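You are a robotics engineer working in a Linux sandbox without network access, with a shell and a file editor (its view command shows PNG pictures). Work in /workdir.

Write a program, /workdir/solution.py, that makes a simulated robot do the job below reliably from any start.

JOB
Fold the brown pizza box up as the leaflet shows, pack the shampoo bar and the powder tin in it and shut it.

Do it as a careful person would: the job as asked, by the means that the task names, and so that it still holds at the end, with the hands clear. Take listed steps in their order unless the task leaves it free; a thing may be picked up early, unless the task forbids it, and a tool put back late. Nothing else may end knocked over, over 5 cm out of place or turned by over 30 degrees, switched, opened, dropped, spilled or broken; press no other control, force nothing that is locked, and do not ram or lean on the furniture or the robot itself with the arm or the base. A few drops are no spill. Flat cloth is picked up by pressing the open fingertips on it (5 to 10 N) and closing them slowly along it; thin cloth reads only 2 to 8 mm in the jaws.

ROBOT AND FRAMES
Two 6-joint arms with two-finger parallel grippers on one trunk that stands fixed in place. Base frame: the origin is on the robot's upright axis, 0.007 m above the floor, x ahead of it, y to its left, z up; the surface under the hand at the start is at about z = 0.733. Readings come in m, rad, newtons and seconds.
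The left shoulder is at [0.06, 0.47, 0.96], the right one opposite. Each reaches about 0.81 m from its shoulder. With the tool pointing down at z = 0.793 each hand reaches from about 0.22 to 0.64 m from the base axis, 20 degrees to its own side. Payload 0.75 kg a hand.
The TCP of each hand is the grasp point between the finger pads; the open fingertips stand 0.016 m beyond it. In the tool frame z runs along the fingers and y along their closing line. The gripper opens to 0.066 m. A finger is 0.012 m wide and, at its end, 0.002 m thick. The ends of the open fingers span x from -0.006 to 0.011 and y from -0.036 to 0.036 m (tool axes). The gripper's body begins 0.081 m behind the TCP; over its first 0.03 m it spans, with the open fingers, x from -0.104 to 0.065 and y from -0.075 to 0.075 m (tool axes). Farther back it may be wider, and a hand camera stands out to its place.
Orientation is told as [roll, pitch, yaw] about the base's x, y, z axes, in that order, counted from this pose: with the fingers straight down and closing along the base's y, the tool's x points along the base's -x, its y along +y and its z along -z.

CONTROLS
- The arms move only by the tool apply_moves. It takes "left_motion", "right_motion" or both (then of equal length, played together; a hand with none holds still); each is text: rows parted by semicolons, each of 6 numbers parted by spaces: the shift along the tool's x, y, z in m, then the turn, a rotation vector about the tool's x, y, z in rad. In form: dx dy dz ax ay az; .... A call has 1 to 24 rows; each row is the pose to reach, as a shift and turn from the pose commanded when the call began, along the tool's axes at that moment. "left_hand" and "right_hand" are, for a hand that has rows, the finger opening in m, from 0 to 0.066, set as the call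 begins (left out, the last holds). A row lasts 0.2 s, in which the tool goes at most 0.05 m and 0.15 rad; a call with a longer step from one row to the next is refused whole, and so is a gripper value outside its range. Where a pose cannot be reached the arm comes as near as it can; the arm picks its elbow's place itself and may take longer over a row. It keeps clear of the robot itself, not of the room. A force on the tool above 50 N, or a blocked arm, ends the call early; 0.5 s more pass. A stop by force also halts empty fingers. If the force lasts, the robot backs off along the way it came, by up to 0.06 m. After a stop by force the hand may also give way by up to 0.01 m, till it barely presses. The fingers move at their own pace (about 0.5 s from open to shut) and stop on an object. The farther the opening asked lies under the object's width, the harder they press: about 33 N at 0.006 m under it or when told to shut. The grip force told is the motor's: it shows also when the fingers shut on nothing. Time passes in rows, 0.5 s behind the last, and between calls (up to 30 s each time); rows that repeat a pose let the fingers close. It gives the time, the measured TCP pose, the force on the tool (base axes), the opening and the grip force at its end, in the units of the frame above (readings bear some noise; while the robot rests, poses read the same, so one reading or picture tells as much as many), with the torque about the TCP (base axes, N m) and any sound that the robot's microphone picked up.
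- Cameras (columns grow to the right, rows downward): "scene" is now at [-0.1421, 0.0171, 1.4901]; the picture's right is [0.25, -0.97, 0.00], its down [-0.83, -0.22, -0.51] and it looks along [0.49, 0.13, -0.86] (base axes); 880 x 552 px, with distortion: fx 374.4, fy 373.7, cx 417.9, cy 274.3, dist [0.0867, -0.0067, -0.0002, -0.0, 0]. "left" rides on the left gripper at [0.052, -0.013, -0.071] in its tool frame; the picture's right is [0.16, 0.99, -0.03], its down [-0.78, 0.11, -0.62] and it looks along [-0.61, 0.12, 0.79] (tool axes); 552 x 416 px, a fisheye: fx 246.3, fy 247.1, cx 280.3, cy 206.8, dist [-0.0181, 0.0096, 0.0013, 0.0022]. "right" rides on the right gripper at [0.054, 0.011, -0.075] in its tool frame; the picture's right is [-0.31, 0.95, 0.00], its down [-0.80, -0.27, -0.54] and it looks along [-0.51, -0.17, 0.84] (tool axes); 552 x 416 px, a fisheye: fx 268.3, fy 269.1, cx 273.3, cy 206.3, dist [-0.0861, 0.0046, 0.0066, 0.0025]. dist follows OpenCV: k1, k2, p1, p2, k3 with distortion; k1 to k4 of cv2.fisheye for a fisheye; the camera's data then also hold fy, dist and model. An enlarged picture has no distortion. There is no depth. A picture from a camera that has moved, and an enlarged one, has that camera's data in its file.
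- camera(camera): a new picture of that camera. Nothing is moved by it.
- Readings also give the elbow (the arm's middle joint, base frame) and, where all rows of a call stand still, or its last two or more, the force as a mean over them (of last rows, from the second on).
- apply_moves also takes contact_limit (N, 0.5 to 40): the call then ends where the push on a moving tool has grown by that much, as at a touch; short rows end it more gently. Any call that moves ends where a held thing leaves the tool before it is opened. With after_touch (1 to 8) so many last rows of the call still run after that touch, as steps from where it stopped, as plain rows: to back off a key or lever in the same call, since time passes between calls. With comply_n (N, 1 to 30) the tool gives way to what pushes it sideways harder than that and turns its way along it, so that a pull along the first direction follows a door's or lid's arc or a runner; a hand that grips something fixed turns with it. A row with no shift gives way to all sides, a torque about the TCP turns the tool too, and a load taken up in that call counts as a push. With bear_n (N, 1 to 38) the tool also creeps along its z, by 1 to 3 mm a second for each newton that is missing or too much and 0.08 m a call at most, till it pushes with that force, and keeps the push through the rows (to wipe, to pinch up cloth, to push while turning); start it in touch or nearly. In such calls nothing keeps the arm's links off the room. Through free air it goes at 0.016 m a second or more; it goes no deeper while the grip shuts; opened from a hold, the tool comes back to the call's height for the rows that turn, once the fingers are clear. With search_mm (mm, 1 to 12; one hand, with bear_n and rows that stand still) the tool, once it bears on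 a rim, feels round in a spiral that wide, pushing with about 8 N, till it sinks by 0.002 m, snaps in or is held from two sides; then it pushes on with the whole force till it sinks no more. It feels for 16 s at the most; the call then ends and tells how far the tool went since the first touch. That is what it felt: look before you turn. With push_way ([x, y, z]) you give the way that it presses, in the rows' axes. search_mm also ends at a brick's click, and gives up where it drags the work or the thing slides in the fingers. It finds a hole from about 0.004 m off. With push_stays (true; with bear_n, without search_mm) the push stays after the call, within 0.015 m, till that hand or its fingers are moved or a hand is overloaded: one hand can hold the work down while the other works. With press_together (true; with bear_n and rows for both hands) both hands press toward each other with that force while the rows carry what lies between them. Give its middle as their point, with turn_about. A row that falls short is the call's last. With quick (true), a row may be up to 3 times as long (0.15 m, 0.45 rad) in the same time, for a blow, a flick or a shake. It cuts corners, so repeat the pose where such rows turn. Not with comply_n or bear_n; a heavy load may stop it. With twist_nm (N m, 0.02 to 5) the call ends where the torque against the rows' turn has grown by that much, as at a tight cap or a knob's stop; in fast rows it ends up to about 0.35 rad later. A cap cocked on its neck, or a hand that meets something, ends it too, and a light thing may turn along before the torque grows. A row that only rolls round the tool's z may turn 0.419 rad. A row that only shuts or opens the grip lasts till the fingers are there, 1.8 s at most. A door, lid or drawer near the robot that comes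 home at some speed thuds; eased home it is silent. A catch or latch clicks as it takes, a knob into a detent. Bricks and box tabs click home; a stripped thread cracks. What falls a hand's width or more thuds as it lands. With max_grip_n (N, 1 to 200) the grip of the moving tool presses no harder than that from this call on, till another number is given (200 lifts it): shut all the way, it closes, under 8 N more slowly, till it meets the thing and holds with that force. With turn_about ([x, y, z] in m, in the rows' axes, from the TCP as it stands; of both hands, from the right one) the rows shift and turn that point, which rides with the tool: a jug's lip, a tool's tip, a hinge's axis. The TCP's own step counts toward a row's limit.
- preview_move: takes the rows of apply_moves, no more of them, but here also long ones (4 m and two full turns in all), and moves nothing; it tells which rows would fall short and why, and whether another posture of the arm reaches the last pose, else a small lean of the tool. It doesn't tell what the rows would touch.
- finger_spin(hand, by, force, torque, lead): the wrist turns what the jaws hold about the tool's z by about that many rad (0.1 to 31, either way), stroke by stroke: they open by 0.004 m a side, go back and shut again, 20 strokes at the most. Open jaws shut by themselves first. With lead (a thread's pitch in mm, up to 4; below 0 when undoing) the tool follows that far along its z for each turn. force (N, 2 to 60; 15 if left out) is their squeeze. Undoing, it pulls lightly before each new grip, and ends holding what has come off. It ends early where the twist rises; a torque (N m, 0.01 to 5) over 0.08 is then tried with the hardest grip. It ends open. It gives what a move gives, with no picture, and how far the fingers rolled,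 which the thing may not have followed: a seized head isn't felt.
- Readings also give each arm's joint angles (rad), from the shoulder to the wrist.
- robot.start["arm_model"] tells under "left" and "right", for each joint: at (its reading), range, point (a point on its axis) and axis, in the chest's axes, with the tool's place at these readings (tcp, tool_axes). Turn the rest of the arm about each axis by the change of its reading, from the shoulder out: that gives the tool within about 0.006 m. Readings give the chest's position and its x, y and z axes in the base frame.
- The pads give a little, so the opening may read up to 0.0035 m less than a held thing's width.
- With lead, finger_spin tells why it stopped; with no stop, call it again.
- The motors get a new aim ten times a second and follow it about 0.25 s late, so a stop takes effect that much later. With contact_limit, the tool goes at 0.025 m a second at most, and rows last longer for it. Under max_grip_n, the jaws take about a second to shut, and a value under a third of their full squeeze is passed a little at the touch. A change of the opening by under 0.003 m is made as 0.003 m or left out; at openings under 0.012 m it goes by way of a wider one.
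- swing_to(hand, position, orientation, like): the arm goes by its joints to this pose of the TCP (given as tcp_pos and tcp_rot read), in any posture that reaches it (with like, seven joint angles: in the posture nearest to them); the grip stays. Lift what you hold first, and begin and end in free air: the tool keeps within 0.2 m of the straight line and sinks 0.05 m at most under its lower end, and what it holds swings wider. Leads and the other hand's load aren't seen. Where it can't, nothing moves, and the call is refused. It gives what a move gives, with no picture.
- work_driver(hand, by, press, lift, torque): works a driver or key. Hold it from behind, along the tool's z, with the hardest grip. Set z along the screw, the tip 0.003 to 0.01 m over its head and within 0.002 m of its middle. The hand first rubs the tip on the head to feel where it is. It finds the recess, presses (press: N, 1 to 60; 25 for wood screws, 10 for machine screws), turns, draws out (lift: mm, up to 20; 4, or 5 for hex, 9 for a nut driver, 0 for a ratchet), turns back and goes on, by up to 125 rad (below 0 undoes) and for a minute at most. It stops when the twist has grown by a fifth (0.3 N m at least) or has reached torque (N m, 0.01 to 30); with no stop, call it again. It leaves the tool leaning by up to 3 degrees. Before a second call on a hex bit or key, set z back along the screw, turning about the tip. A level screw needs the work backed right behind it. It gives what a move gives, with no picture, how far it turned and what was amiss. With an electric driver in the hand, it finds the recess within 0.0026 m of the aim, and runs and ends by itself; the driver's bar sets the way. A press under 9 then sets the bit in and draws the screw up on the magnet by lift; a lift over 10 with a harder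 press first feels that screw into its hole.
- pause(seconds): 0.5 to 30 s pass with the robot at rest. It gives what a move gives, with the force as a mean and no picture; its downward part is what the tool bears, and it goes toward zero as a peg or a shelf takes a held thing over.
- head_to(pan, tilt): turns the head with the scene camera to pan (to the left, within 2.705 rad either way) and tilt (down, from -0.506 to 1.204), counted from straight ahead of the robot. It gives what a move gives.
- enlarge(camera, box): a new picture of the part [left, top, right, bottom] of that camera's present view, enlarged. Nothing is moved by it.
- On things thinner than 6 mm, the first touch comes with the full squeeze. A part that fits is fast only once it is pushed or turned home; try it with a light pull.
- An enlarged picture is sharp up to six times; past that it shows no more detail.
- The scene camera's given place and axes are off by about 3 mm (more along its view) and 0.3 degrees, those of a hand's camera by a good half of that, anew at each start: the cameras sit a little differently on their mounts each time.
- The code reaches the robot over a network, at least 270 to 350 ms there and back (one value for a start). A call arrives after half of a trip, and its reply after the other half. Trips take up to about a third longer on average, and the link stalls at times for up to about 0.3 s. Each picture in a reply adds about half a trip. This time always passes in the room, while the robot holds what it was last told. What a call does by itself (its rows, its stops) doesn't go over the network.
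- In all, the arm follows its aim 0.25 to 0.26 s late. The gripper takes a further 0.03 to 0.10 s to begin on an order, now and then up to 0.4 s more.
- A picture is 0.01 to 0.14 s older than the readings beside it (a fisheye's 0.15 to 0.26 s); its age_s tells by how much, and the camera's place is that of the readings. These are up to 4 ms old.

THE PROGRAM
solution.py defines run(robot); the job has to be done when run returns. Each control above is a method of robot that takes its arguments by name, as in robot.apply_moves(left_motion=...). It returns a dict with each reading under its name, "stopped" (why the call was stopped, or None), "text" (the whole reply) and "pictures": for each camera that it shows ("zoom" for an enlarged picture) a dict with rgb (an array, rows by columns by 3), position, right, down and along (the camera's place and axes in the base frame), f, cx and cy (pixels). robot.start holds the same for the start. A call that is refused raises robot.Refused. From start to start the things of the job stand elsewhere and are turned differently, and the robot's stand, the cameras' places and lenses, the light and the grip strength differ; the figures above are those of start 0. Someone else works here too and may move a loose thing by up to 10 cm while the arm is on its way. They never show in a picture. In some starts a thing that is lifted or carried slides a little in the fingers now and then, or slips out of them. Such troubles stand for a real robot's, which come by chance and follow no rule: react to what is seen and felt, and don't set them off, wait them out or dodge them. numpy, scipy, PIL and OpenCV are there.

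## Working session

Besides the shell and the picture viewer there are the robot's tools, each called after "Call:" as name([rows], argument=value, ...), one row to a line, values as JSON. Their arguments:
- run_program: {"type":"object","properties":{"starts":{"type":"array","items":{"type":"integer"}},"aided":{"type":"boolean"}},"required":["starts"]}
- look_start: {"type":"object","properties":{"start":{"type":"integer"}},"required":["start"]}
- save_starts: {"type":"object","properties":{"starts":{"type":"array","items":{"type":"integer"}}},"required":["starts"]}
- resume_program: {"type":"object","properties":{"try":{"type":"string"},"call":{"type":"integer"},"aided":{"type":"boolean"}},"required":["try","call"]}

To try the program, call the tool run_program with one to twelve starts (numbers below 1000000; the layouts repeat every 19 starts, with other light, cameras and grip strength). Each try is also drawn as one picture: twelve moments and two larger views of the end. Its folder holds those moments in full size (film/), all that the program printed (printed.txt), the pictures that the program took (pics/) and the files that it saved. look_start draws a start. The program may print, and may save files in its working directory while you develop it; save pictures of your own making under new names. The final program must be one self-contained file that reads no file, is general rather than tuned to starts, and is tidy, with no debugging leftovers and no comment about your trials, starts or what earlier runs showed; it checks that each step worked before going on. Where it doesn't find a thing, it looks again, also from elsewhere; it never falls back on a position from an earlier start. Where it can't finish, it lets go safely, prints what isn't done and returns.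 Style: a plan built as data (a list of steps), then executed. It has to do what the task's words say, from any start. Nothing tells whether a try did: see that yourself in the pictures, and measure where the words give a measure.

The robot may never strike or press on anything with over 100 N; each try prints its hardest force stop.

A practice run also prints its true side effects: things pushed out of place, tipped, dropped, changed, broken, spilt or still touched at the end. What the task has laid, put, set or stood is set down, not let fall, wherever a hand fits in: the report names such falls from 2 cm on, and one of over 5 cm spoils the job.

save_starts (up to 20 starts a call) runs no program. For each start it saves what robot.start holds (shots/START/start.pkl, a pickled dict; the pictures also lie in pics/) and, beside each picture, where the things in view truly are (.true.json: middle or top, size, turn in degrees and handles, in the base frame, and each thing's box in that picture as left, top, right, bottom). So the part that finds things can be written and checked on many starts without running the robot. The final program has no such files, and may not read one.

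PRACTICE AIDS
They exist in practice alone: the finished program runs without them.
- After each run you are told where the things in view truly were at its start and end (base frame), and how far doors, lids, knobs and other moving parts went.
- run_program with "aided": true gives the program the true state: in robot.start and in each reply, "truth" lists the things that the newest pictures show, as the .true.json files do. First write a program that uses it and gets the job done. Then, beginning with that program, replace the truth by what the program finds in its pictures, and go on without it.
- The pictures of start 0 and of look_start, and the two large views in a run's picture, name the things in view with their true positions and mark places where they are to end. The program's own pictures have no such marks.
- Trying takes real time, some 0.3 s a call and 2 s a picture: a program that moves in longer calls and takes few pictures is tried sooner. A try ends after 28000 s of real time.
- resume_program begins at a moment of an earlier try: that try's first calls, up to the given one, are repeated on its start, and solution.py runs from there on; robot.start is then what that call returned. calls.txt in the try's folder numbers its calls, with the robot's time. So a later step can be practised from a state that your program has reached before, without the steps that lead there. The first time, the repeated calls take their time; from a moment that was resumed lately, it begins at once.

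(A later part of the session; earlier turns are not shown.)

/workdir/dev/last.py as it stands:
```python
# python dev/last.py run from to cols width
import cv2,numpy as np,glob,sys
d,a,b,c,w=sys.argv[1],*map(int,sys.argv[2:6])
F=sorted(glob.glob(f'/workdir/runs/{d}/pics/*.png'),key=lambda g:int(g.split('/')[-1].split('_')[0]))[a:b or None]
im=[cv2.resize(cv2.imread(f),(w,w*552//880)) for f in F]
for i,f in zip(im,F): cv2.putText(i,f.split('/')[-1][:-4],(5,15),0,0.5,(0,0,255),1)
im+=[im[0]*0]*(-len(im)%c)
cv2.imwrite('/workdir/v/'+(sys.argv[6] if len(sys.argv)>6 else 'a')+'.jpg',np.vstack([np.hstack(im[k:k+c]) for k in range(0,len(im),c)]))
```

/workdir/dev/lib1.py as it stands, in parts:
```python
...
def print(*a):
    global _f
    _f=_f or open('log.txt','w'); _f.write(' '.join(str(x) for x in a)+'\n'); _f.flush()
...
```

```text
truly, at the start (base frame, m): brown pizza box middle [0.384, -0.126, 0.735], turned 172.0 degrees; shampoo bar middle [0.375, 0.154, 0.748], turned -99.0 degrees; brown pizza box inside top [0.384, -0.127, 0.736], turned 172.0 degrees; powder tin middle [0.428, 0.234, 0.746], turned -122.0 degrees; goods tray middle [0.401, 0.205, 0.739], turned -6.0 degrees; brown pizza box right side middle [0.279, -0.111, 0.735], turned to -0.0 degrees (shut 90.0, open 0.0); brown pizza box inner wall middle [0.405, 0.028, 0.735], turned to 0.0 degrees (shut 90.0, open 0.0); brown pizza box right front ear middle [0.293, -0.01, 0.735], turned to -0.0 degrees (shut 90.0, open 0.0); brown pizza box wall top middle [0.401, 0.001, 0.735], turned to -0.0 degrees (shut 90.0, open 0.0); brown pizza box right back ear middle [0.266, -0.211, 0.735], turned to 0.0 degrees (shut 90.0, open 0.0); brown pizza box front wall middle [0.398, -0.026, 0.735], turned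 to -0.0 degrees (shut 90.0, open 0.0); brown pizza box back wall middle [0.37, -0.226, 0.735], turned to -0.0 degrees (shut 90.0, open 0.0); brown pizza box right lid wing middle [0.263, -0.31, 0.735], turned to 0.0 degrees (shut 90.0, open 0.0); brown pizza box left front ear middle [0.502, -0.039, 0.735], turned to -0.0 degrees (shut 90.0, open 0.0); brown pizza box left side middle [0.489, -0.14, 0.735], turned to -0.0 degrees (shut 90.0, open 0.0); brown pizza box lid middle [0.357, -0.32, 0.735], turned to 0.0 degrees (shut 90.0, open 0.0)
truly, at the end (base frame, m): brown pizza box middle [0.364, -0.045, 0.735], turned 180.0 degrees; shampoo bar middle [0.34, -0.03, 0.747], turned -90.0 degrees; brown pizza box inside top [0.364, -0.047, 0.736], turned 180.0 degrees; powder tin middle [0.398, -0.059, 0.746], turned -137.0 degrees; goods tray middle [0.4, 0.205, 0.739], turned -7.0 degrees
truly, parts that move: brown pizza box right side turns from 90 (shut) to 0 (open) degrees: -0 at the start, -0 to 144 on the way, 89.8 at the end; brown pizza box inner wall turns from 90 (shut) to 0 (open) degrees: 0 at the start, 0 to 107 on the way, 84.5 at the end; brown pizza box right front ear turns from 90 (shut) to 0 (open) degrees: -0 at the start, -20.4 to 149.7 on the way, 89.6 at the end; brown pizza box wall top turns from 90 (shut) to 0 (open) degrees: -0 at the start, -0.1 to 98.3 on the way, 94.7 at the end; brown pizza box right back ear turns from 90 (shut) to 0 (open) degrees: 0 at the start, -20.4 to 153.9 on the way, 89.4 at the end; brown pizza box front wall turns from 90 (shut) to 0 (open) degrees: -0 at the start, -2.7 to 90.9 on the way, 89.4 at the end; brown pizza box back wall turns from 90 (shut) to 0 (open) degrees: -0 at the start, -2.6 to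 90.5 on the way, 87.5 at the end; brown pizza box right lid wing turns from 90 (shut) to 0 (open) degrees: 0 at the start, -0.1 to 169.4 on the way, 92.9 at the end
Trying to pack the tin: the tin is not between the fingers.
The box is folded, packed and shut.

start 242: the program ran to its end; ended at 1439 s after 751 calls; force stops 0; side effects: none; picture: runs/120_start242/film.png
truly, at the start (base frame, m): brown pizza box middle [0.416, -0.165, 0.749], turned 177.0 degrees; shampoo bar middle [0.34, 0.171, 0.762], turned -86.0 degrees; brown pizza box inside top [0.416, -0.167, 0.751], turned 177.0 degrees; powder tin middle [0.467, 0.171, 0.762], turned -63.0 degrees; goods tray middle [0.406, 0.175, 0.754], turned -96.0 degrees; brown pizza box inner wall middle [0.425, -0.01, 0.749], turned to 0.0 degrees (shut 90.0, open 0.0); brown pizza box right front ear middle [0.316, -0.057, 0.749], turned to -0.0 degrees (shut 90.0, open 0.0); brown pizza box wall top middle [0.423, -0.037, 0.749], turned to -0.0 degrees (shut 90.0, open 0.0); brown pizza box front wall middle [0.422, -0.064, 0.749], turned to -0.0 degrees (shut 90.0, open 0.0); brown pizza box right side middle [0.311, -0.159, 0.749], turned to -0.0 degrees (shut 90.0, open 0.0); brown pizza box right back ear middle [0.305, -0.259, 0.749], turned to 0.0 degrees (shut 90.0, open 0.0); brown pizza box back wall middle [0.41, -0.265, 0.749], turned to -0.0 degrees (shut 90.0, open 0.0); brown pizza box left front ear middle [0.527, -0.069, 0.749], turned to -0.0 degrees (shut 90.0, open 0.0); brown pizza box right lid wing middle [0.31, -0.358, 0.749], turned to 0.0 degrees (shut 90.0, open 0.0); brown pizza box left side middle [0.522, -0.171, 0.749], turned to -0.0 degrees (shut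 90.0, open 0.0); brown pizza box lid middle [0.405, -0.361, 0.749], turned to 0.0 degrees (shut 90.0, open 0.0)
truly, at the end (base frame, m): brown pizza box middle [0.366, -0.048, 0.749], turned -177.0 degrees; shampoo bar middle [0.346, -0.038, 0.761], turned -87.0 degrees; brown pizza box inside top [0.366, -0.049, 0.751], turned -177.0 degrees; powder tin middle [0.401, -0.081, 0.761], turned -75.0 degrees; brown pizza box lid flap middle [0.38, -0.293, 0.858], turned to 57.8 degrees (shut 90.0, open 0.0); brown pizza box right lid wing middle [0.301, -0.228, 0.821], turned to 95.1 degrees (shut 90.0, open 0.0); brown pizza box lid middle [0.377, -0.23, 0.804], turned to 4.7 degrees (shut 90.0, open 0.0); laundry tub middle [0.556, 0.41, 0.792], turned -86.0 degrees; brown pizza box left lid wing middle [0.452, -0.22, 0.821], turned to 92.2 degrees (shut 90.0, open 0.0); checked towel middle [0.58, 0.435, 0.78], its own corners [[0.49, 0.414, 0.753], [0.564, 0.35, 0.753], [0.68, 0.524, 0.852], [0.532, 0.37, 0.788]], 20% lying open; goods tray middle [0.406, 0.175, 0.754], turned -96.0 degrees
truly, parts that move: brown pizza box inner wall turns from 90 (shut) to 0 (open) degrees: 0 at the start, 0 to 108.1 on the way, 86.3 at the end; brown pizza box right front ear turns from 90 (shut) to 0 (open) degrees: -0 at the start, -11.2 to 149.9 on the way, 89.6 at the end; brown pizza box wall top turns from 90 (shut) to 0 (open) degrees: -0 at the start, -0 to 97.9 on the way, 92.9 at the end; brown pizza box front wall turns from 90 (shut) to 0 (open) degrees: -0 at the start, -2.9 to 90.8 on the way, 89.4 at the end; brown pizza box right side turns from 90 (shut) to 0 (open) degrees: -0 at the start, -0.1 to 139.3 on the way, 89.5 at the end; brown pizza box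 right back ear turns from 90 (shut) to 0 (open) degrees: 0 at the start, -11.1 to 154.1 on the way, 82.6 at the end; brown pizza box back wall turns from 90 (shut) to 0 (open) degrees: -0 at the start, -2.3 to 88.7 on the way, 24.4 at the end; brown pizza box left front ear turns from 90 (shut) to 0 (open) degrees: -0 at the start, -12.4 to 149.7 on the way, 89.6 at the end
Trying to crease the near wing: the check did not pass.
Trying to pack the tin: the check did not pass.
Trying to pack the tin: neither hand can carry the tin to the box.
Trying to pack the tin: neither hand can carry the tin to the box.
Trying to pack the tin: neither hand can carry the tin to the box.
Trying to pack the tin: neither hand can carry the tin to the box.
Trying to pack the tin: neither hand can carry the tin to the box.
Trying to pack the tin: neither hand can carry the tin to the box.
Not done: pack the tin; crease the lid; shut the lid.

start 243: the program ran to its end; ended at 1528 s after 762 calls; force stops 0; side effects: none; picture: runs/120_start243/film.png
truly, at the start (base frame, m): brown pizza box middle [0.413, -0.088, 0.733], turned -178.0 degrees; shampoo bar middle [0.457, 0.24, 0.745], turned 7.0 degrees; brown pizza box inside top [0.413, -0.089, 0.734], turned -178.0 degrees; powder tin middle [0.378, 0.234, 0.746], turned 151.0 degrees; brown pizza box right side middle [0.308, -0.091, 0.733], turned to -0.0 degrees (shut 90.0, open 0.0); brown pizza box right back ear middle [0.311, -0.191, 0.733], turned to 0.0 degrees (shut 90.0, open 0.0); goods tray middle [0.425, 0.244, 0.737], turned 74.0 degrees; brown pizza box back wall middle [0.417, -0.188, 0.733], turned to -0.0 degrees (shut 90.0, open 0.0); brown pizza box right front ear middle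 [0.304, 0.011, 0.733], turned to -0.0 degrees (shut 90.0, open 0.0); brown pizza box front wall middle [0.41, 0.013, 0.733], turned to -0.0 degrees (shut 90.0, open 0.0); brown pizza box right lid wing middle [0.325, -0.29, 0.733], turned to 0.0 degrees (shut 90.0, open 0.0); brown pizza box wall top middle [0.409, 0.04, 0.733], turned to -0.0 degrees (shut 90.0, open 0.0); brown pizza box lid middle [0.42, -0.284, 0.733], turned to 0.0 degrees (shut 90.0, open 0.0); brown pizza box left side middle [0.519, -0.084, 0.733], turned to -0.0 degrees (shut 90.0, open 0.0); brown pizza box left back ear middle [0.522, -0.184, 0.733], turned to 0.0 degrees (shut 90.0, open 0.0); brown pizza box inner wall middle [0.408, 0.067, 0.733], turned to 0.0 degrees (shut 90.0, open 0.0)
truly, at the end (base frame, m): brown pizza box middle [0.374, -0.044, 0.733], turned -178.0 degrees; brown pizza box inside top [0.374, -0.046, 0.734], turned -178.0 degrees; powder tin middle [0.406, -0.072, 0.745], turned -175.0 degrees; laundry tub middle [0.597, 0.442, 0.774], turned -90.0 degrees; goods tray middle [0.425, 0.244, 0.737], turned 74.0 degrees; checked towel middle [0.619, 0.464, 0.764], its own corners [[0.514, 0.451, 0.736], [0.584, 0.367, 0.742], [0.75, 0.558, 0.817], [0.548, 0.433, 0.803]], 18% lying open
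truly, parts that move: brown pizza box right side turns from 90 (shut) to 0 (open) degrees: -0 at the start, -0 to 136.5 on the way, 89.7 at the end; brown pizza box right back ear turns from 90 (shut) to 0 (open) degrees: 0 at the start, -5.4 to 153.6 on the way, 89.4 at the end; brown pizza box back wall turns from 90 (shut) to 0 (open) degrees: -0 at the start, -2.9 to 90.5 on the way, 87.5 at the end; brown pizza box right front ear turns from 90 (shut) to 0 (open) degrees: -0 at the start, -5.4 to 149.4 on the way, 89.6 at the end; brown pizza box front wall turns from 90 (shut) to 0 (open) degrees: -0 at the start, -3.7 to 90.6 on the way, 89.4 at the end; brown pizza box right lid wing turns from 90 (shut) to 0 (open) degrees: 0 at the start, 0 to 169.9 on the way, 93.5 at the end; brown pizza box wall top turns from 90 (shut) to 0 (open) degrees: -0 at the start, -0.1 to 98.2 on the way, 94.1 at the end; brown pizza box lid turns from 90 (shut) to 0 (open) degrees: 0 at the start, -0.1 to 94.4 on the way, 94.4 at the end
Trying to crease the far wing: the check did not pass.
The box is folded, packed and shut.

start 244: the program ran to its end; ended at 1425 s after 724 calls; force stops 0; side effects: none; picture: runs/120_start244/film.png
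truly, at the start (base frame, m): brown pizza box middle [0.402, -0.064, 0.751], turned -156.0 degrees; shampoo bar middle [0.327, 0.215, 0.762], turned -5.0 degrees; brown pizza box inside top [0.402, -0.065, 0.752], turned -156.0 degrees; powder tin middle [0.401, 0.265, 0.763], turned 77.0 degrees; goods tray middle [0.349, 0.238, 0.755], turned -66.0 degrees; brown pizza box right front ear middle [0.263, -0.014, 0.751], turned to -0.0 degrees (shut 90.0, open 0.0); brown pizza box right side middle [0.305, -0.107, 0.751], turned to -0.0 degrees (shut 90.0, open 0.0); brown pizza box inner wall middle [0.338, 0.078, 0.751], turned to 0.0 degrees (shut 90.0, open 0.0); brown pizza box front wall middle [0.36, 0.028, 0.751], turned to -0.0 degrees (shut 90.0, open 0.0); brown pizza box wall top middle [0.349, 0.053, 0.751], turned to -0.0 degrees (shut 90.0, open 0.0); brown pizza box left front ear middle [0.456, 0.073, 0.751], turned to -0.0 degrees (shut 90.0, open 0.0); brown pizza box right back ear middle [0.347, -0.198, 0.751], turned to 0.0 degrees (shut 90.0, open 0.0); brown pizza box back wall middle [0.443, -0.156, 0.751], turned to -0.0 degrees (shut 90.0, open 0.0); brown pizza box left side middle [0.498, -0.02, 0.751], turned to -0.0 degrees (shut 90.0, open 0.0); leaflet middle [0.659, 0.057, 0.882], turned -71.0 degrees; brown pizza box right lid wing middle [0.397, -0.285, 0.751], turned to 0.0 degrees (shut 90.0, open 0.0)
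truly, at the end (base frame, m): brown pizza box middle [0.365, -0.046, 0.751], turned -177.0 degrees; brown pizza box inside top [0.365, -0.048, 0.752], turned -177.0 degrees; powder tin middle [0.398, -0.057, 0.763], turned 50.0 degrees; laundry tub middle [0.493, 0.529, 0.791], turned -76.0 degrees; checked towel middle [0.507, 0.557, 0.783], its own corners [[0.422, 0.519, 0.754], [0.506, 0.455, 0.762], [0.611, 0.678, 0.835], [0.441, 0.508, 0.816]], 18% lying open; goods tray middle [0.349, 0.238, 0.755], turned -66.0 degrees
truly, parts that move: brown pizza box right front ear turns from 90 (shut) to 0 (open) degrees: -0 at the start, -10.4 to 150.9 on the way, 89.6 at the end; brown pizza box right side turns from 90 (shut) to 0 (open) degrees: -0 at the start, -0 to 139.1 on the way, 89.6 at the end; brown pizza box inner wall turns from 90 (shut) to 0 (open) degrees: 0 at the start, 0 to 107.4 on the way, 86.4 at the end; brown pizza box front wall turns from 90 (shut) to 0 (open) degrees: -0 at the start, -2.4 to 90.7 on the way, 89.4 at the end; brown pizza box wall top turns from 90 (shut) to 0 (open) degrees: -0 at the start, -0.1 to 97.8 on the way, 92.8 at the end; brown pizza box left front ear turns from 90 (shut) to 0 (open) degrees: -0 at the start, -15.9 to 152 on the way, 89.6 at the end; brown pizza box right back ear turns from 90 (shut) to 0 (open) degrees: 0 at the start, -10.4 to 153.6 on the way, 89.4 at the end; brown pizza box back wall turns from 90 (shut) to 0 (open) degrees: -0 at the start, -4.6 to 90.6 on the way, 87.5 at the end
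The box is folded, packed and shut.

start 248: the program ran to its end; ended at 1477 s after 734 calls; force stops 0; side effects: none; picture: runs/120_start248/film.png
truly, at the start (base frame, m): brown pizza box middle [0.339, -0.315, 0.747], turned 152.0 degrees; shampoo bar middle [0.501, -0.033, 0.759], turned 137.0 degrees; brown pizza box inside top [0.338, -0.317, 0.749], turned 152.0 degrees; powder tin middle [0.408, -0.048, 0.759], turned 92.0 degrees; brown pizza box left side middle [0.433, -0.364, 0.747], turned to -0.0 degrees (shut 90.0, open 0.0); brown pizza box back wall middle [0.292, -0.404, 0.747], turned to -0.0 degrees (shut 90.0, open 0.0); brown pizza box left back ear middle [0.386, -0.453, 0.747], turned to 0.0 degrees (shut 90.0, open 0.0); brown pizza box front wall middle [0.386, -0.226, 0.747], turned to -0.0 degrees (shut 90.0, open 0.0); brown pizza box left front ear middle [0.48, -0.273, 0.747], turned to -0.0 degrees (shut 90.0, open 0.0); brown pizza box right side middle [0.246, -0.266, 0.747], turned to -0.0 degrees (shut 90.0, open 0.0); brown pizza box wall top middle [0.399, -0.202, 0.747], turned to -0.0 degrees (shut 90.0, open 0.0); brown pizza box right back ear middle [0.199, -0.355, 0.747], turned to 0.0 degrees (shut 90.0, open 0.0); brown pizza box inner wall middle [0.411, -0.178, 0.747], turned to 0.0 degrees (shut 90.0, open 0.0); goods tray middle [0.459, -0.036, 0.751], turned 95.0 degrees; brown pizza box lid middle [0.248, -0.489, 0.747], turned to 0.0 degrees (shut 90.0, open 0.0); brown pizza box left lid wing middle [0.331, -0.536, 0.747], turned to 0.0 degrees (shut 90.0, open 0.0)
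truly, at the end (base frame, m): brown pizza box middle [0.36, -0.172, 0.747], turned 174.0 degrees; shampoo bar middle [0.334, -0.167, 0.759], turned 84.0 degrees; brown pizza box inside top [0.36, -0.174, 0.749], turned 174.0 degrees; powder tin middle [0.396, -0.183, 0.758], turned 86.0 degrees; brown pizza box back wall middle [0.351, -0.249, 0.772], turned to 87.5 degrees (shut 90.0, open 0.0); brown pizza box right back ear middle [0.297, -0.239, 0.771], turned to 89.4 degrees (shut 90.0, open 0.0); brown pizza box left back ear middle [0.406, -0.251, 0.771], turned to 89.4 degrees (shut 90.0, open 0.0); brown pizza box lid middle [0.359, -0.179, 0.793], turned to 94.4 degrees (shut 90.0, open 0.0); brown pizza box right lid wing middle [0.284, -0.168, 0.775], turned to 93.6 degrees (shut 90.0, open 0.0); leaflet middle [0.645, -0.35, 0.879], turned -111.0 degrees; brown pizza box right side middle [0.279, -0.163, 0.772], turned to 89.8 degrees (shut 90.0, open 0.0); brown pizza box left lid wing middle [0.434, -0.185, 0.775], turned to 95.6 degrees (shut 90.0, open 0.0); brown pizza box left side middle [0.441, -0.181, 0.772], turned to 89.8 degrees (shut 90.0, open 0.0)
truly, parts that move: brown pizza box left side turns from 90 (shut) to 0 (open) degrees: -0 at the start, -0 to 141 on the way, 89.8 at the end; brown pizza box back wall turns from 90 (shut) to 0 (open) degrees: -0 at the start, -2.2 to 90.5 on the way, 87.5 at the end; brown pizza box left back ear turns from 90 (shut) to 0 (open) degrees: 0 at the start, -14.1 to 154.6 on the way, 89.4 at the end; brown pizza box front wall turns from 90 (shut) to 0 (open) degrees: -0 at the start, -1.5 to 90.6 on the way, 89.4 at the end; brown pizza box left front ear turns from 90 (shut) to 0 (open) degrees: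 -0 at the start, -14.1 to 153.2 on the way, 89.6 at the end; brown pizza box right side turns from 90 (shut) to 0 (open) degrees: -0 at the start, -0 to 140.3 on the way, 89.8 at the end; brown pizza box wall top turns from 90 (shut) to 0 (open) degrees: -0 at the start, -0.1 to 98 on the way, 95 at the end; brown pizza box right back ear turns from 90 (shut) to 0 (open) degrees: 0 at the start, -13.9 to 153.2 on the way, 89.4 at the end
Trying to crease the far wing: the check did not pass.
The box is folded, packed and shut.

start 250: the program ran to its end; ended at 1597 s after 774 calls; force stops 0; side effects: none; picture: runs/120_start250/film.png
truly, at the start (base frame, m): brown pizza box middle [0.338, -0.251, 0.735], turned 169.0 degrees; shampoo bar middle [0.469, 0.029, 0.747], turned -21.0 degrees; brown pizza box inside top [0.338, -0.253, 0.736], turned 169.0 degrees; powder tin middle [0.381, -0.008, 0.746], turned -105.0 degrees; goods tray middle [0.431, 0.026, 0.739], turned 106.0 degrees; brown pizza box left back ear middle [0.423, -0.37, 0.735], turned to 0.0 degrees (shut 90.0, open 0.0); brown pizza box inner wall middle [0.368, -0.099, 0.735], turned to 0.0 degrees (shut 90.0, open 0.0); brown pizza box left lid wing middle [0.394, -0.465, 0.735], turned to 0.0 degrees (shut 90.0, open 0.0); leaflet middle [0.622, -0.367, 0.866], turned -82.0 degrees; brown pizza box back wall middle [0.319, -0.35, 0.735], turned to -0.0 degrees (shut 90.0, open 0.0); brown pizza box wall top middle [0.363, -0.126, 0.735], turned to -0.0 degrees (shut 90.0, open 0.0); brown pizza box left side middle [0.442, -0.272, 0.735], turned to -0.0 degrees (shut 90.0, open 0.0); brown pizza box lid middle [0.301, -0.444, 0.735], turned to 0.0 degrees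 (shut 90.0, open 0.0); brown pizza box front wall middle [0.358, -0.152, 0.735], turned to -0.0 degrees (shut 90.0, open 0.0); brown pizza box right front ear middle [0.255, -0.131, 0.735], turned to -0.0 degrees (shut 90.0, open 0.0); brown pizza box left front ear middle [0.462, -0.171, 0.735], turned to -0.0 degrees (shut 90.0, open 0.0)
truly, at the end (base frame, m): brown pizza box middle [0.354, -0.151, 0.735], turned 177.0 degrees; shampoo bar middle [0.335, -0.141, 0.746], turned -89.0 degrees; brown pizza box inside top [0.353, -0.153, 0.736], turned 177.0 degrees; powder tin middle [0.39, -0.169, 0.746], turned -108.0 degrees; brown pizza box back wall middle [0.35, -0.229, 0.759], turned to 87.5 degrees (shut 90.0, open 0.0); brown pizza box right back ear middle [0.295, -0.222, 0.759], turned to 89.4 degrees (shut 90.0, open 0.0); brown pizza box left back ear middle [0.404, -0.227, 0.759], turned to 89.4 degrees (shut 90.0, open 0.0); leaflet middle [0.622, -0.367, 0.866], turned -82.0 degrees; brown pizza box lid middle [0.353, -0.158, 0.779], turned to 95.1 degrees (shut 90.0, open 0.0); brown pizza box right lid wing middle [0.277, -0.152, 0.761], turned to 90.4 degrees (shut 90.0, open 0.0); checked towel middle [0.585, 0.288, 0.763], its own corners [[0.5, 0.272, 0.738], [0.553, 0.192, 0.755], [0.714, 0.371, 0.819], [0.537, 0.242, 0.776]], 17% lying open; laundry tub middle [0.561, 0.265, 0.774], turned -91.0 degrees; brown pizza box right side middle [0.272, -0.147, 0.759], turned to 89.7 degrees (shut 90.0, open 0.0)
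truly, parts that move: brown pizza box left back ear turns from 90 (shut) to 0 (open) degrees: 0 at the start, -19.3 to 154.3 on the way, 89.4 at the end; brown pizza box inner wall turns from 90 (shut) to 0 (open) degrees: 0 at the start, 0 to 105.7 on the way, 84.7 at the end; brown pizza box left lid wing turns from 90 (shut) to 0 (open) degrees: 0 at the start, -0.2 to 166.5 on the way, 92.7 at the end; brown pizza box back wall turns from 90 (shut) to 0 (open) degrees: -0 at the start, -2.2 to 90.5 on the way, 87.5 at the end; brown pizza box wall top turns from 90 (shut) to 0 (open) degrees: -0 at the start, -0 to 98.3 on the way, 94.4 at the end; brown pizza box left side turns from 90 (shut) to 0 (open) degrees: -0 at the start, -0 to 142.1 on the way, 89.7 at the end; brown pizza box lid turns from 90 (shut) to 0 (open) degrees: 0 at the start, -0.1 to 95.1 on the way, 95.1 at the end; brown pizza box front wall turns from 90 (shut) to 0 (open) degrees: -0 at the start, -4.1 to 90.6 on the way, 89.4 at the end
Trying to roll and lock the front wall: the left hand did not get where it was sent.
The box is folded, packed and shut.

start 254: the program ran to its end; ended at 1455 s after 727 calls; force stops 0; side effects: none; picture: runs/120_start254/film.png
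truly, at the start (base frame, m): brown pizza box middle [0.335, -0.117, 0.737], turned -166.0 degrees; shampoo bar middle [0.417, 0.14, 0.749], turned 120.0 degrees; brown pizza box inside top [0.335, -0.118, 0.739], turned -166.0 degrees; powder tin middle [0.512, 0.116, 0.749], turned 125.0 degrees; goods tray middle [0.463, 0.139, 0.742], turned -92.0 degrees; brown pizza box back wall middle [0.359, -0.215, 0.737], turned to -0.0 degrees (shut 90.0, open 0.0); brown pizza box left back ear middle [0.461, -0.189, 0.737], turned to 0.0 degrees (shut 90.0, open 0.0); brown pizza box left side middle [0.438, -0.092, 0.737], turned to -0.0 degrees (shut 90.0, open 0.0); brown pizza box right back ear middle [0.256, -0.239, 0.737], turned to 0.0 degrees (shut 90.0, open 0.0); brown pizza box lid middle [0.381, -0.307, 0.737], turned to 0.0 degrees (shut 90.0, open 0.0); brown pizza box right side middle [0.232, -0.141, 0.737], turned to -0.0 degrees (shut 90.0, open 0.0); brown pizza box inner wall middle [0.299, 0.034, 0.737], turned to 0.0 degrees (shut 90.0, open 0.0); brown pizza box left lid wing middle [0.475, -0.288, 0.737], turned to 0.0 degrees (shut 90.0, open 0.0); brown pizza box left front ear middle [0.414, 0.008, 0.737], turned to -0.0 degrees (shut 90.0, open 0.0); brown pizza box right lid wing middle [0.289, -0.333, 0.737], turned to 0.0 degrees (shut 90.0, open 0.0); brown pizza box front wall middle [0.311, -0.019, 0.737], turned to -0.0 degrees (shut 90.0, open 0.0)
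truly, at the end (base frame, m): brown pizza box middle [0.358, -0.027, 0.737], turned 176.0 degrees; shampoo bar middle [0.334, -0.014, 0.748], turned 85.0 degrees; brown pizza box inside top [0.358, -0.029, 0.739], turned 176.0 degrees; powder tin middle [0.392, -0.064, 0.748], turned 138.0 degrees; leaflet middle [0.612, -0.31, 0.868], turned -106.0 degrees; teal t-shirt middle [0.438, -0.838, 0.771], its own corners (two of the hem, then the upper outer ends) [[0.439, -0.921, 0.742], [0.432, -0.85, 0.741], [0.547, -0.807, 0.741], [0.355, -0.883, 0.741]], the middle of its top edge [0.474, -0.765, 0.745], 19% lying open
truly, parts that move: brown pizza box back wall turns from 90 (shut) to 0 (open) degrees: -0 at the start, -1.8 to 90.5 on the way, 87.5 at the end; brown pizza box left back ear turns from 90 (shut) to 0 (open) degrees: 0 at the start, -22 to 154.4 on the way, 89.4 at the end; brown pizza box left side turns from 90 (shut) to 0 (open) degrees: -0 at the start, -0 to 143 on the way, 89.8 at the end; brown pizza box right back ear turns from 90 (shut) to 0 (open) degrees: 0 at the start, -15.9 to 153.5 on the way, 89.4 at the end; brown pizza box lid turns from 90 (shut) to 0 (open) degrees: 0 at the start, -0.1 to 94.7 on the way, 94.7 at the end; brown pizza box right side turns from 90 (shut) to 0 (open) degrees: -0 at the start, -0 to 142.2 on the way, 89.8 at the end; brown pizza box inner wall turns from 90 (shut) to 0 (open) degrees: 0 at the start, 0 to 108.8 on the way, 84.4 at the end; brown pizza box left lid wing turns from 90 (shut) to 0 (open) degrees: 0 at the start, -0.1 to 164.4 on the way, 91.5 at the end
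The box is folded, packed and shut.

start 255: the program ran to its end; ended at 1555 s after 758 calls; force stops 0; side effects: none; picture: runs/120_start255/film.png
truly, at the start (base frame, m): brown pizza box middle [0.43, -0.122, 0.743], turned -145.0 degrees; shampoo bar middle [0.397, 0.113, 0.755], turned -122.0 degrees; brown pizza box inside top [0.431, -0.123, 0.744], turned -145.0 degrees; powder tin middle [0.334, 0.134, 0.756], turned -135.0 degrees; brown pizza box right side middle [0.343, -0.181, 0.743], turned to 0.0 degrees (shut 90.0, open 0.0); brown pizza box right back ear middle [0.4, -0.264, 0.743], turned to 0.0 degrees (shut 90.0, open 0.0); brown pizza box back wall middle [0.487, -0.205, 0.743], turned to 0.0 degrees (shut 90.0, open 0.0); brown pizza box right front ear middle [0.285, -0.097, 0.743], turned to -0.0 degrees (shut 90.0, open 0.0); brown pizza box front wall middle [0.373, -0.039, 0.743], turned to 0.0 degrees (shut 90.0, open 0.0); brown pizza box wall top middle [0.357, -0.016, 0.743], turned to -0.0 degrees (shut 90.0, open 0.0); brown pizza box left side middle [0.517, -0.062, 0.743], turned to 0.0 degrees (shut 90.0, open 0.0); brown pizza box inner wall middle [0.342, 0.006, 0.743], turned to -0.0 degrees (shut 90.0, open 0.0); brown pizza box left back ear middle [0.574, -0.144, 0.743], turned to 0.0 degrees (shut 90.0, open 0.0); brown pizza box right lid wing middle [0.464, -0.34, 0.743], turned to 0.0 degrees (shut 90.0, open 0.0); goods tray middle [0.376, 0.123, 0.747], turned 89.0 degrees; brown pizza box lid middle [0.541, -0.283, 0.743], turned to 0.0 degrees (shut 90.0, open 0.0)
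truly, at the end (base frame, m): brown pizza box middle [0.385, -0.066, 0.743], turned -166.0 degrees; shampoo bar middle [0.363, -0.081, 0.754], turned -73.0 degrees; brown pizza box inside top [0.385, -0.067, 0.744], turned -166.0 degrees; powder tin middle [0.425, -0.091, 0.754], turned 133.0 degrees; checked towel middle [0.399, 0.451, 0.768], its own corners [[0.342, 0.397, 0.746], [0.433, 0.359, 0.755], [0.458, 0.583, 0.775], [0.364, 0.387, 0.809]], 18% lying open; laundry tub middle [0.396, 0.422, 0.783], turned -58.0 degrees; brown pizza box right back ear middle [0.349, -0.15, 0.767], turned to 89.4 degrees (shut 90.0, open 0.0)
truly, parts that move: brown pizza box right side turns from 90 (shut) to 0 (open) degrees: 0 at the start, 0 to 138.7 on the way, 89.6 at the end; brown pizza box right back ear turns from 90 (shut) to 0 (open) degrees: 0 at the start, -9.7 to 154 on the way, 89.4 at the end; brown pizza box back wall turns from 90 (shut) to 0 (open) degrees: 0 at the start, -1.8 to 90.5 on the way, 87.5 at the end; brown pizza box right front ear turns from 90 (shut) to 0 (open) degrees: -0 at the start, -9.7 to 150.3 on the way, 89.6 at the end; brown pizza box front wall turns from 90 (shut) to 0 (open) degrees: 0 at the start, -3.6 to 90.7 on the way, 89.4 at the end; brown pizza box wall top turns from 90 (shut) to 0 (open) degrees: -0 at the start, -0 to 97.9 on the way, 93.7 at the end; brown pizza box left side turns from 90 (shut) to 0 (open) degrees: 0 at the start, 0 to 149.2 on the way, 89.6 at the end; brown pizza box inner wall turns from 90 (shut) to 0 (open) degrees: -0 at the start, -0 to 109.5 on the way, 85.4 at the end
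The box is folded, packed and shut.

start 274: the program ran to its end; ended at 1516 s after 767 calls; force stops 0; side effects: none; picture: runs/120_start274/film.png
truly, at the start (base frame, m): brown pizza box middle [0.43, -0.122, 0.743], turned -145.0 degrees; shampoo bar middle [0.397, 0.113, 0.755], turned -122.0 degrees; brown pizza box inside top [0.431, -0.123, 0.744], turned -145.0 degrees; powder tin middle [0.334, 0.134, 0.756], turned -135.0 degrees; goods tray middle [0.376, 0.123, 0.747], turned 89.0 degrees; brown pizza box right side middle [0.343, -0.181, 0.743], turned to 0.0 degrees (shut 90.0, open 0.0); brown pizza box right front ear middle [0.285, -0.097, 0.743], turned to -0.0 degrees (shut 90.0, open 0.0); brown pizza box left front ear middle [0.459, 0.023, 0.743], turned to -0.0 degrees (shut 90.0, open 0.0); brown pizza box inner wall middle [0.342, 0.006, 0.743], turned to 0.0 degrees (shut 90.0, open 0.0); brown pizza box wall top middle [0.357, -0.016, 0.743], turned to 0.0 degrees (shut 90.0, open 0.0); brown pizza box front wall middle [0.373, -0.039, 0.743], turned to -0.0 degrees (shut 90.0, open 0.0); brown pizza box right back ear middle [0.4, -0.264, 0.743], turned to 0.0 degrees (shut 90.0, open 0.0); laundry tub middle [0.396, 0.422, 0.783], turned -58.0 degrees; brown pizza box back wall middle [0.487, -0.205, 0.743], turned to 0.0 degrees (shut 90.0, open 0.0); checked towel middle [0.399, 0.451, 0.768], its own corners [[0.342, 0.397, 0.746], [0.433, 0.359, 0.755], [0.458, 0.583, 0.775], [0.364, 0.387, 0.809]], 18% lying open; brown pizza box left side middle [0.517, -0.062, 0.743], turned to 0.0 degrees (shut 90.0, open 0.0)
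truly, at the end (base frame, m): brown pizza box middle [0.375, -0.062, 0.743], turned -173.0 degrees; shampoo bar middle [0.357, -0.075, 0.754], turned -78.0 degrees; brown pizza box inside top [0.375, -0.064, 0.744], turned -173.0 degrees; powder tin middle [0.412, -0.055, 0.754], turned -158.0 degrees; checked towel middle [0.399, 0.451, 0.768], its own corners [[0.342, 0.397, 0.746], [0.433, 0.359, 0.755], [0.458, 0.583, 0.775], [0.364, 0.387, 0.809]], 18% lying open; laundry tub middle [0.396, 0.422, 0.783], turned -58.0 degrees
truly, parts that move: brown pizza box right side turns from 90 (shut) to 0 (open) degrees: 0 at the start, 0 to 137.9 on the way, 89.7 at the end; brown pizza box right front ear turns from 90 (shut) to 0 (open) degrees: -0 at the start, -8.3 to 151.3 on the way, 89.6 at the end; brown pizza box left front ear turns from 90 (shut) to 0 (open) degrees: -0 at the start, -33.5 to 148.8 on the way, 89.6 at the end; brown pizza box inner wall turns from 90 (shut) to 0 (open) degrees: 0 at the start, 0 to 111.4 on the way, 85 at the end; brown pizza box wall top turns from 90 (shut) to 0 (open) degrees: 0 at the start, -0.1 to 98 on the way, 94.2 at the end; brown pizza box front wall turns from 90 (shut) to 0 (open) degrees: -0 at the start, -3.4 to 90.8 on the way, 89.4 at the end; brown pizza box right back ear turns from 90 (shut) to 0 (open) degrees: 0 at the start, -8.2 to 153.7 on the way, 89.4 at the end; brown pizza box back wall turns from 90 (shut) to 0 (open) degrees: 0 at the start, -1.6 to 90.5 on the way, 87.5 at the end
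Trying to pack the tin: right hand out of reach, approached as far as the arm can: row 1 (row 1: the arm would meet the robot's body; short by 0.026 m and 0.017 rad).
The box is folded, packed and shut.
```

```bash
cd /workdir && ls runs/120_start242/pics/*.png | sed 's/.*\///' | sort -n | tail -70 | tr '\n' ' ' && python dev/last.py 120_start242 -9 0 3 520
```

```text
712_zoom.png 713_zoom.png 714_zoom.png 715_zoom.png 716_zoom.png 717_zoom.png 718_zoom.png 719_zoom.png 724_left.png 728_zoom.png 737_zoom.png 738_zoom.png 739_zoom.png 740_zoom.png 741_zoom.png 743_zoom.png 744_zoom.png 745_zoom.png 746_zoom.png 747_zoom.png 750_zoom.png 751_zoom.png 752_zoom.png 753_zoom.png 754_zoom.png 755_zoom.png 756_zoom.png 757_zoom.png 758_zoom.png 759_zoom.png 762_zoom.png 763_zoom.png 764_zoom.png 765_zoom.png 766_zoom.png 767_zoom.png 768_zoom.png 769_zoom.png 770_zoom.png 771_zoom.png 774_zoom.png 775_zoom.png 776_zoom.png 777_zoom.png 778_zoom.png 779_zoom.png 780_zoom.png 781_zoom.png 782_zoom.png 783_zoom.png 786_zoom.png 787_zoom.png 788_zoom.png 789_zoom.png 790_zoom.png 791_zoom.png 792_zoom.png 793_zoom.png 794_zoom.png 795_zoom.png 798_zoom.png 799_zoom.png 800_zoom.png 802_zoom.png 803_zoom.png 804_zoom.png 805_zoom.png 806_zoom.png 807_zoom.png 808_zoom.png 
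```

View /workdir/v/a.jpg

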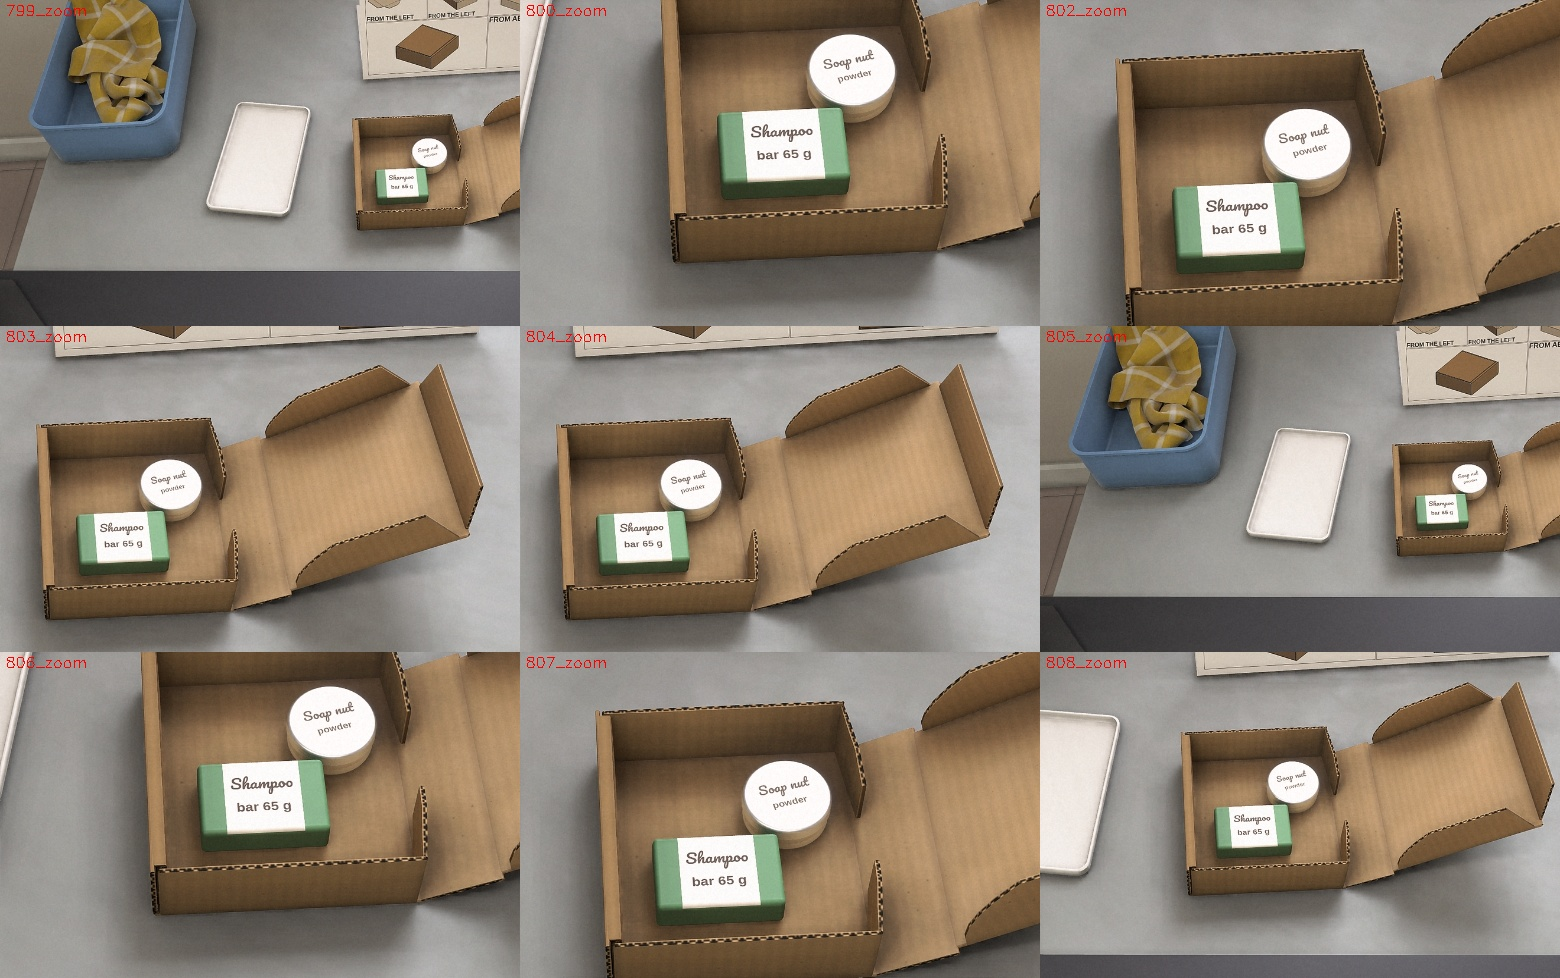

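```bash
cd /workdir && python - <<'E'
import glob,cv2,numpy as np
rows=[]
for s in (239,241,274):
    F=sorted(glob.glob(f'runs/120_start{s}/pics/*.png'),key=lambda g:int(g.split('/')[-1].split('_')[0]))
    H=[i for i,f in enumerate(F) if i>40 and ('left' in f.split('/')[-1] or 'right' in f.split('/')[-1])]
    print(s,[F[i].split('/')[-1] for i in H])
    sel=[F[H[-2]-1],F[H[-2]],F[H[-1]-1],F[H[-1]]]
    im=[cv2.resize(cv2.imread(f),(400,270)) for f in sel]
    for i,f in zip(im,sel): cv2.putText(i,f'{s} '+f.split('/')[-1][:-4],(5,15),0,0.5,(0,0,255),1)
    rows.append(np.hstack(im))
cv2.imwrite('v/a.jpg',np.vstack(rows))
E
```

```text
239 ['707_left.png', '733_left.png', '756_right.png']
241 ['685_left.png', '711_left.png', '734_left.png']
274 ['718_left.png', '744_right.png', '769_right.png']
```

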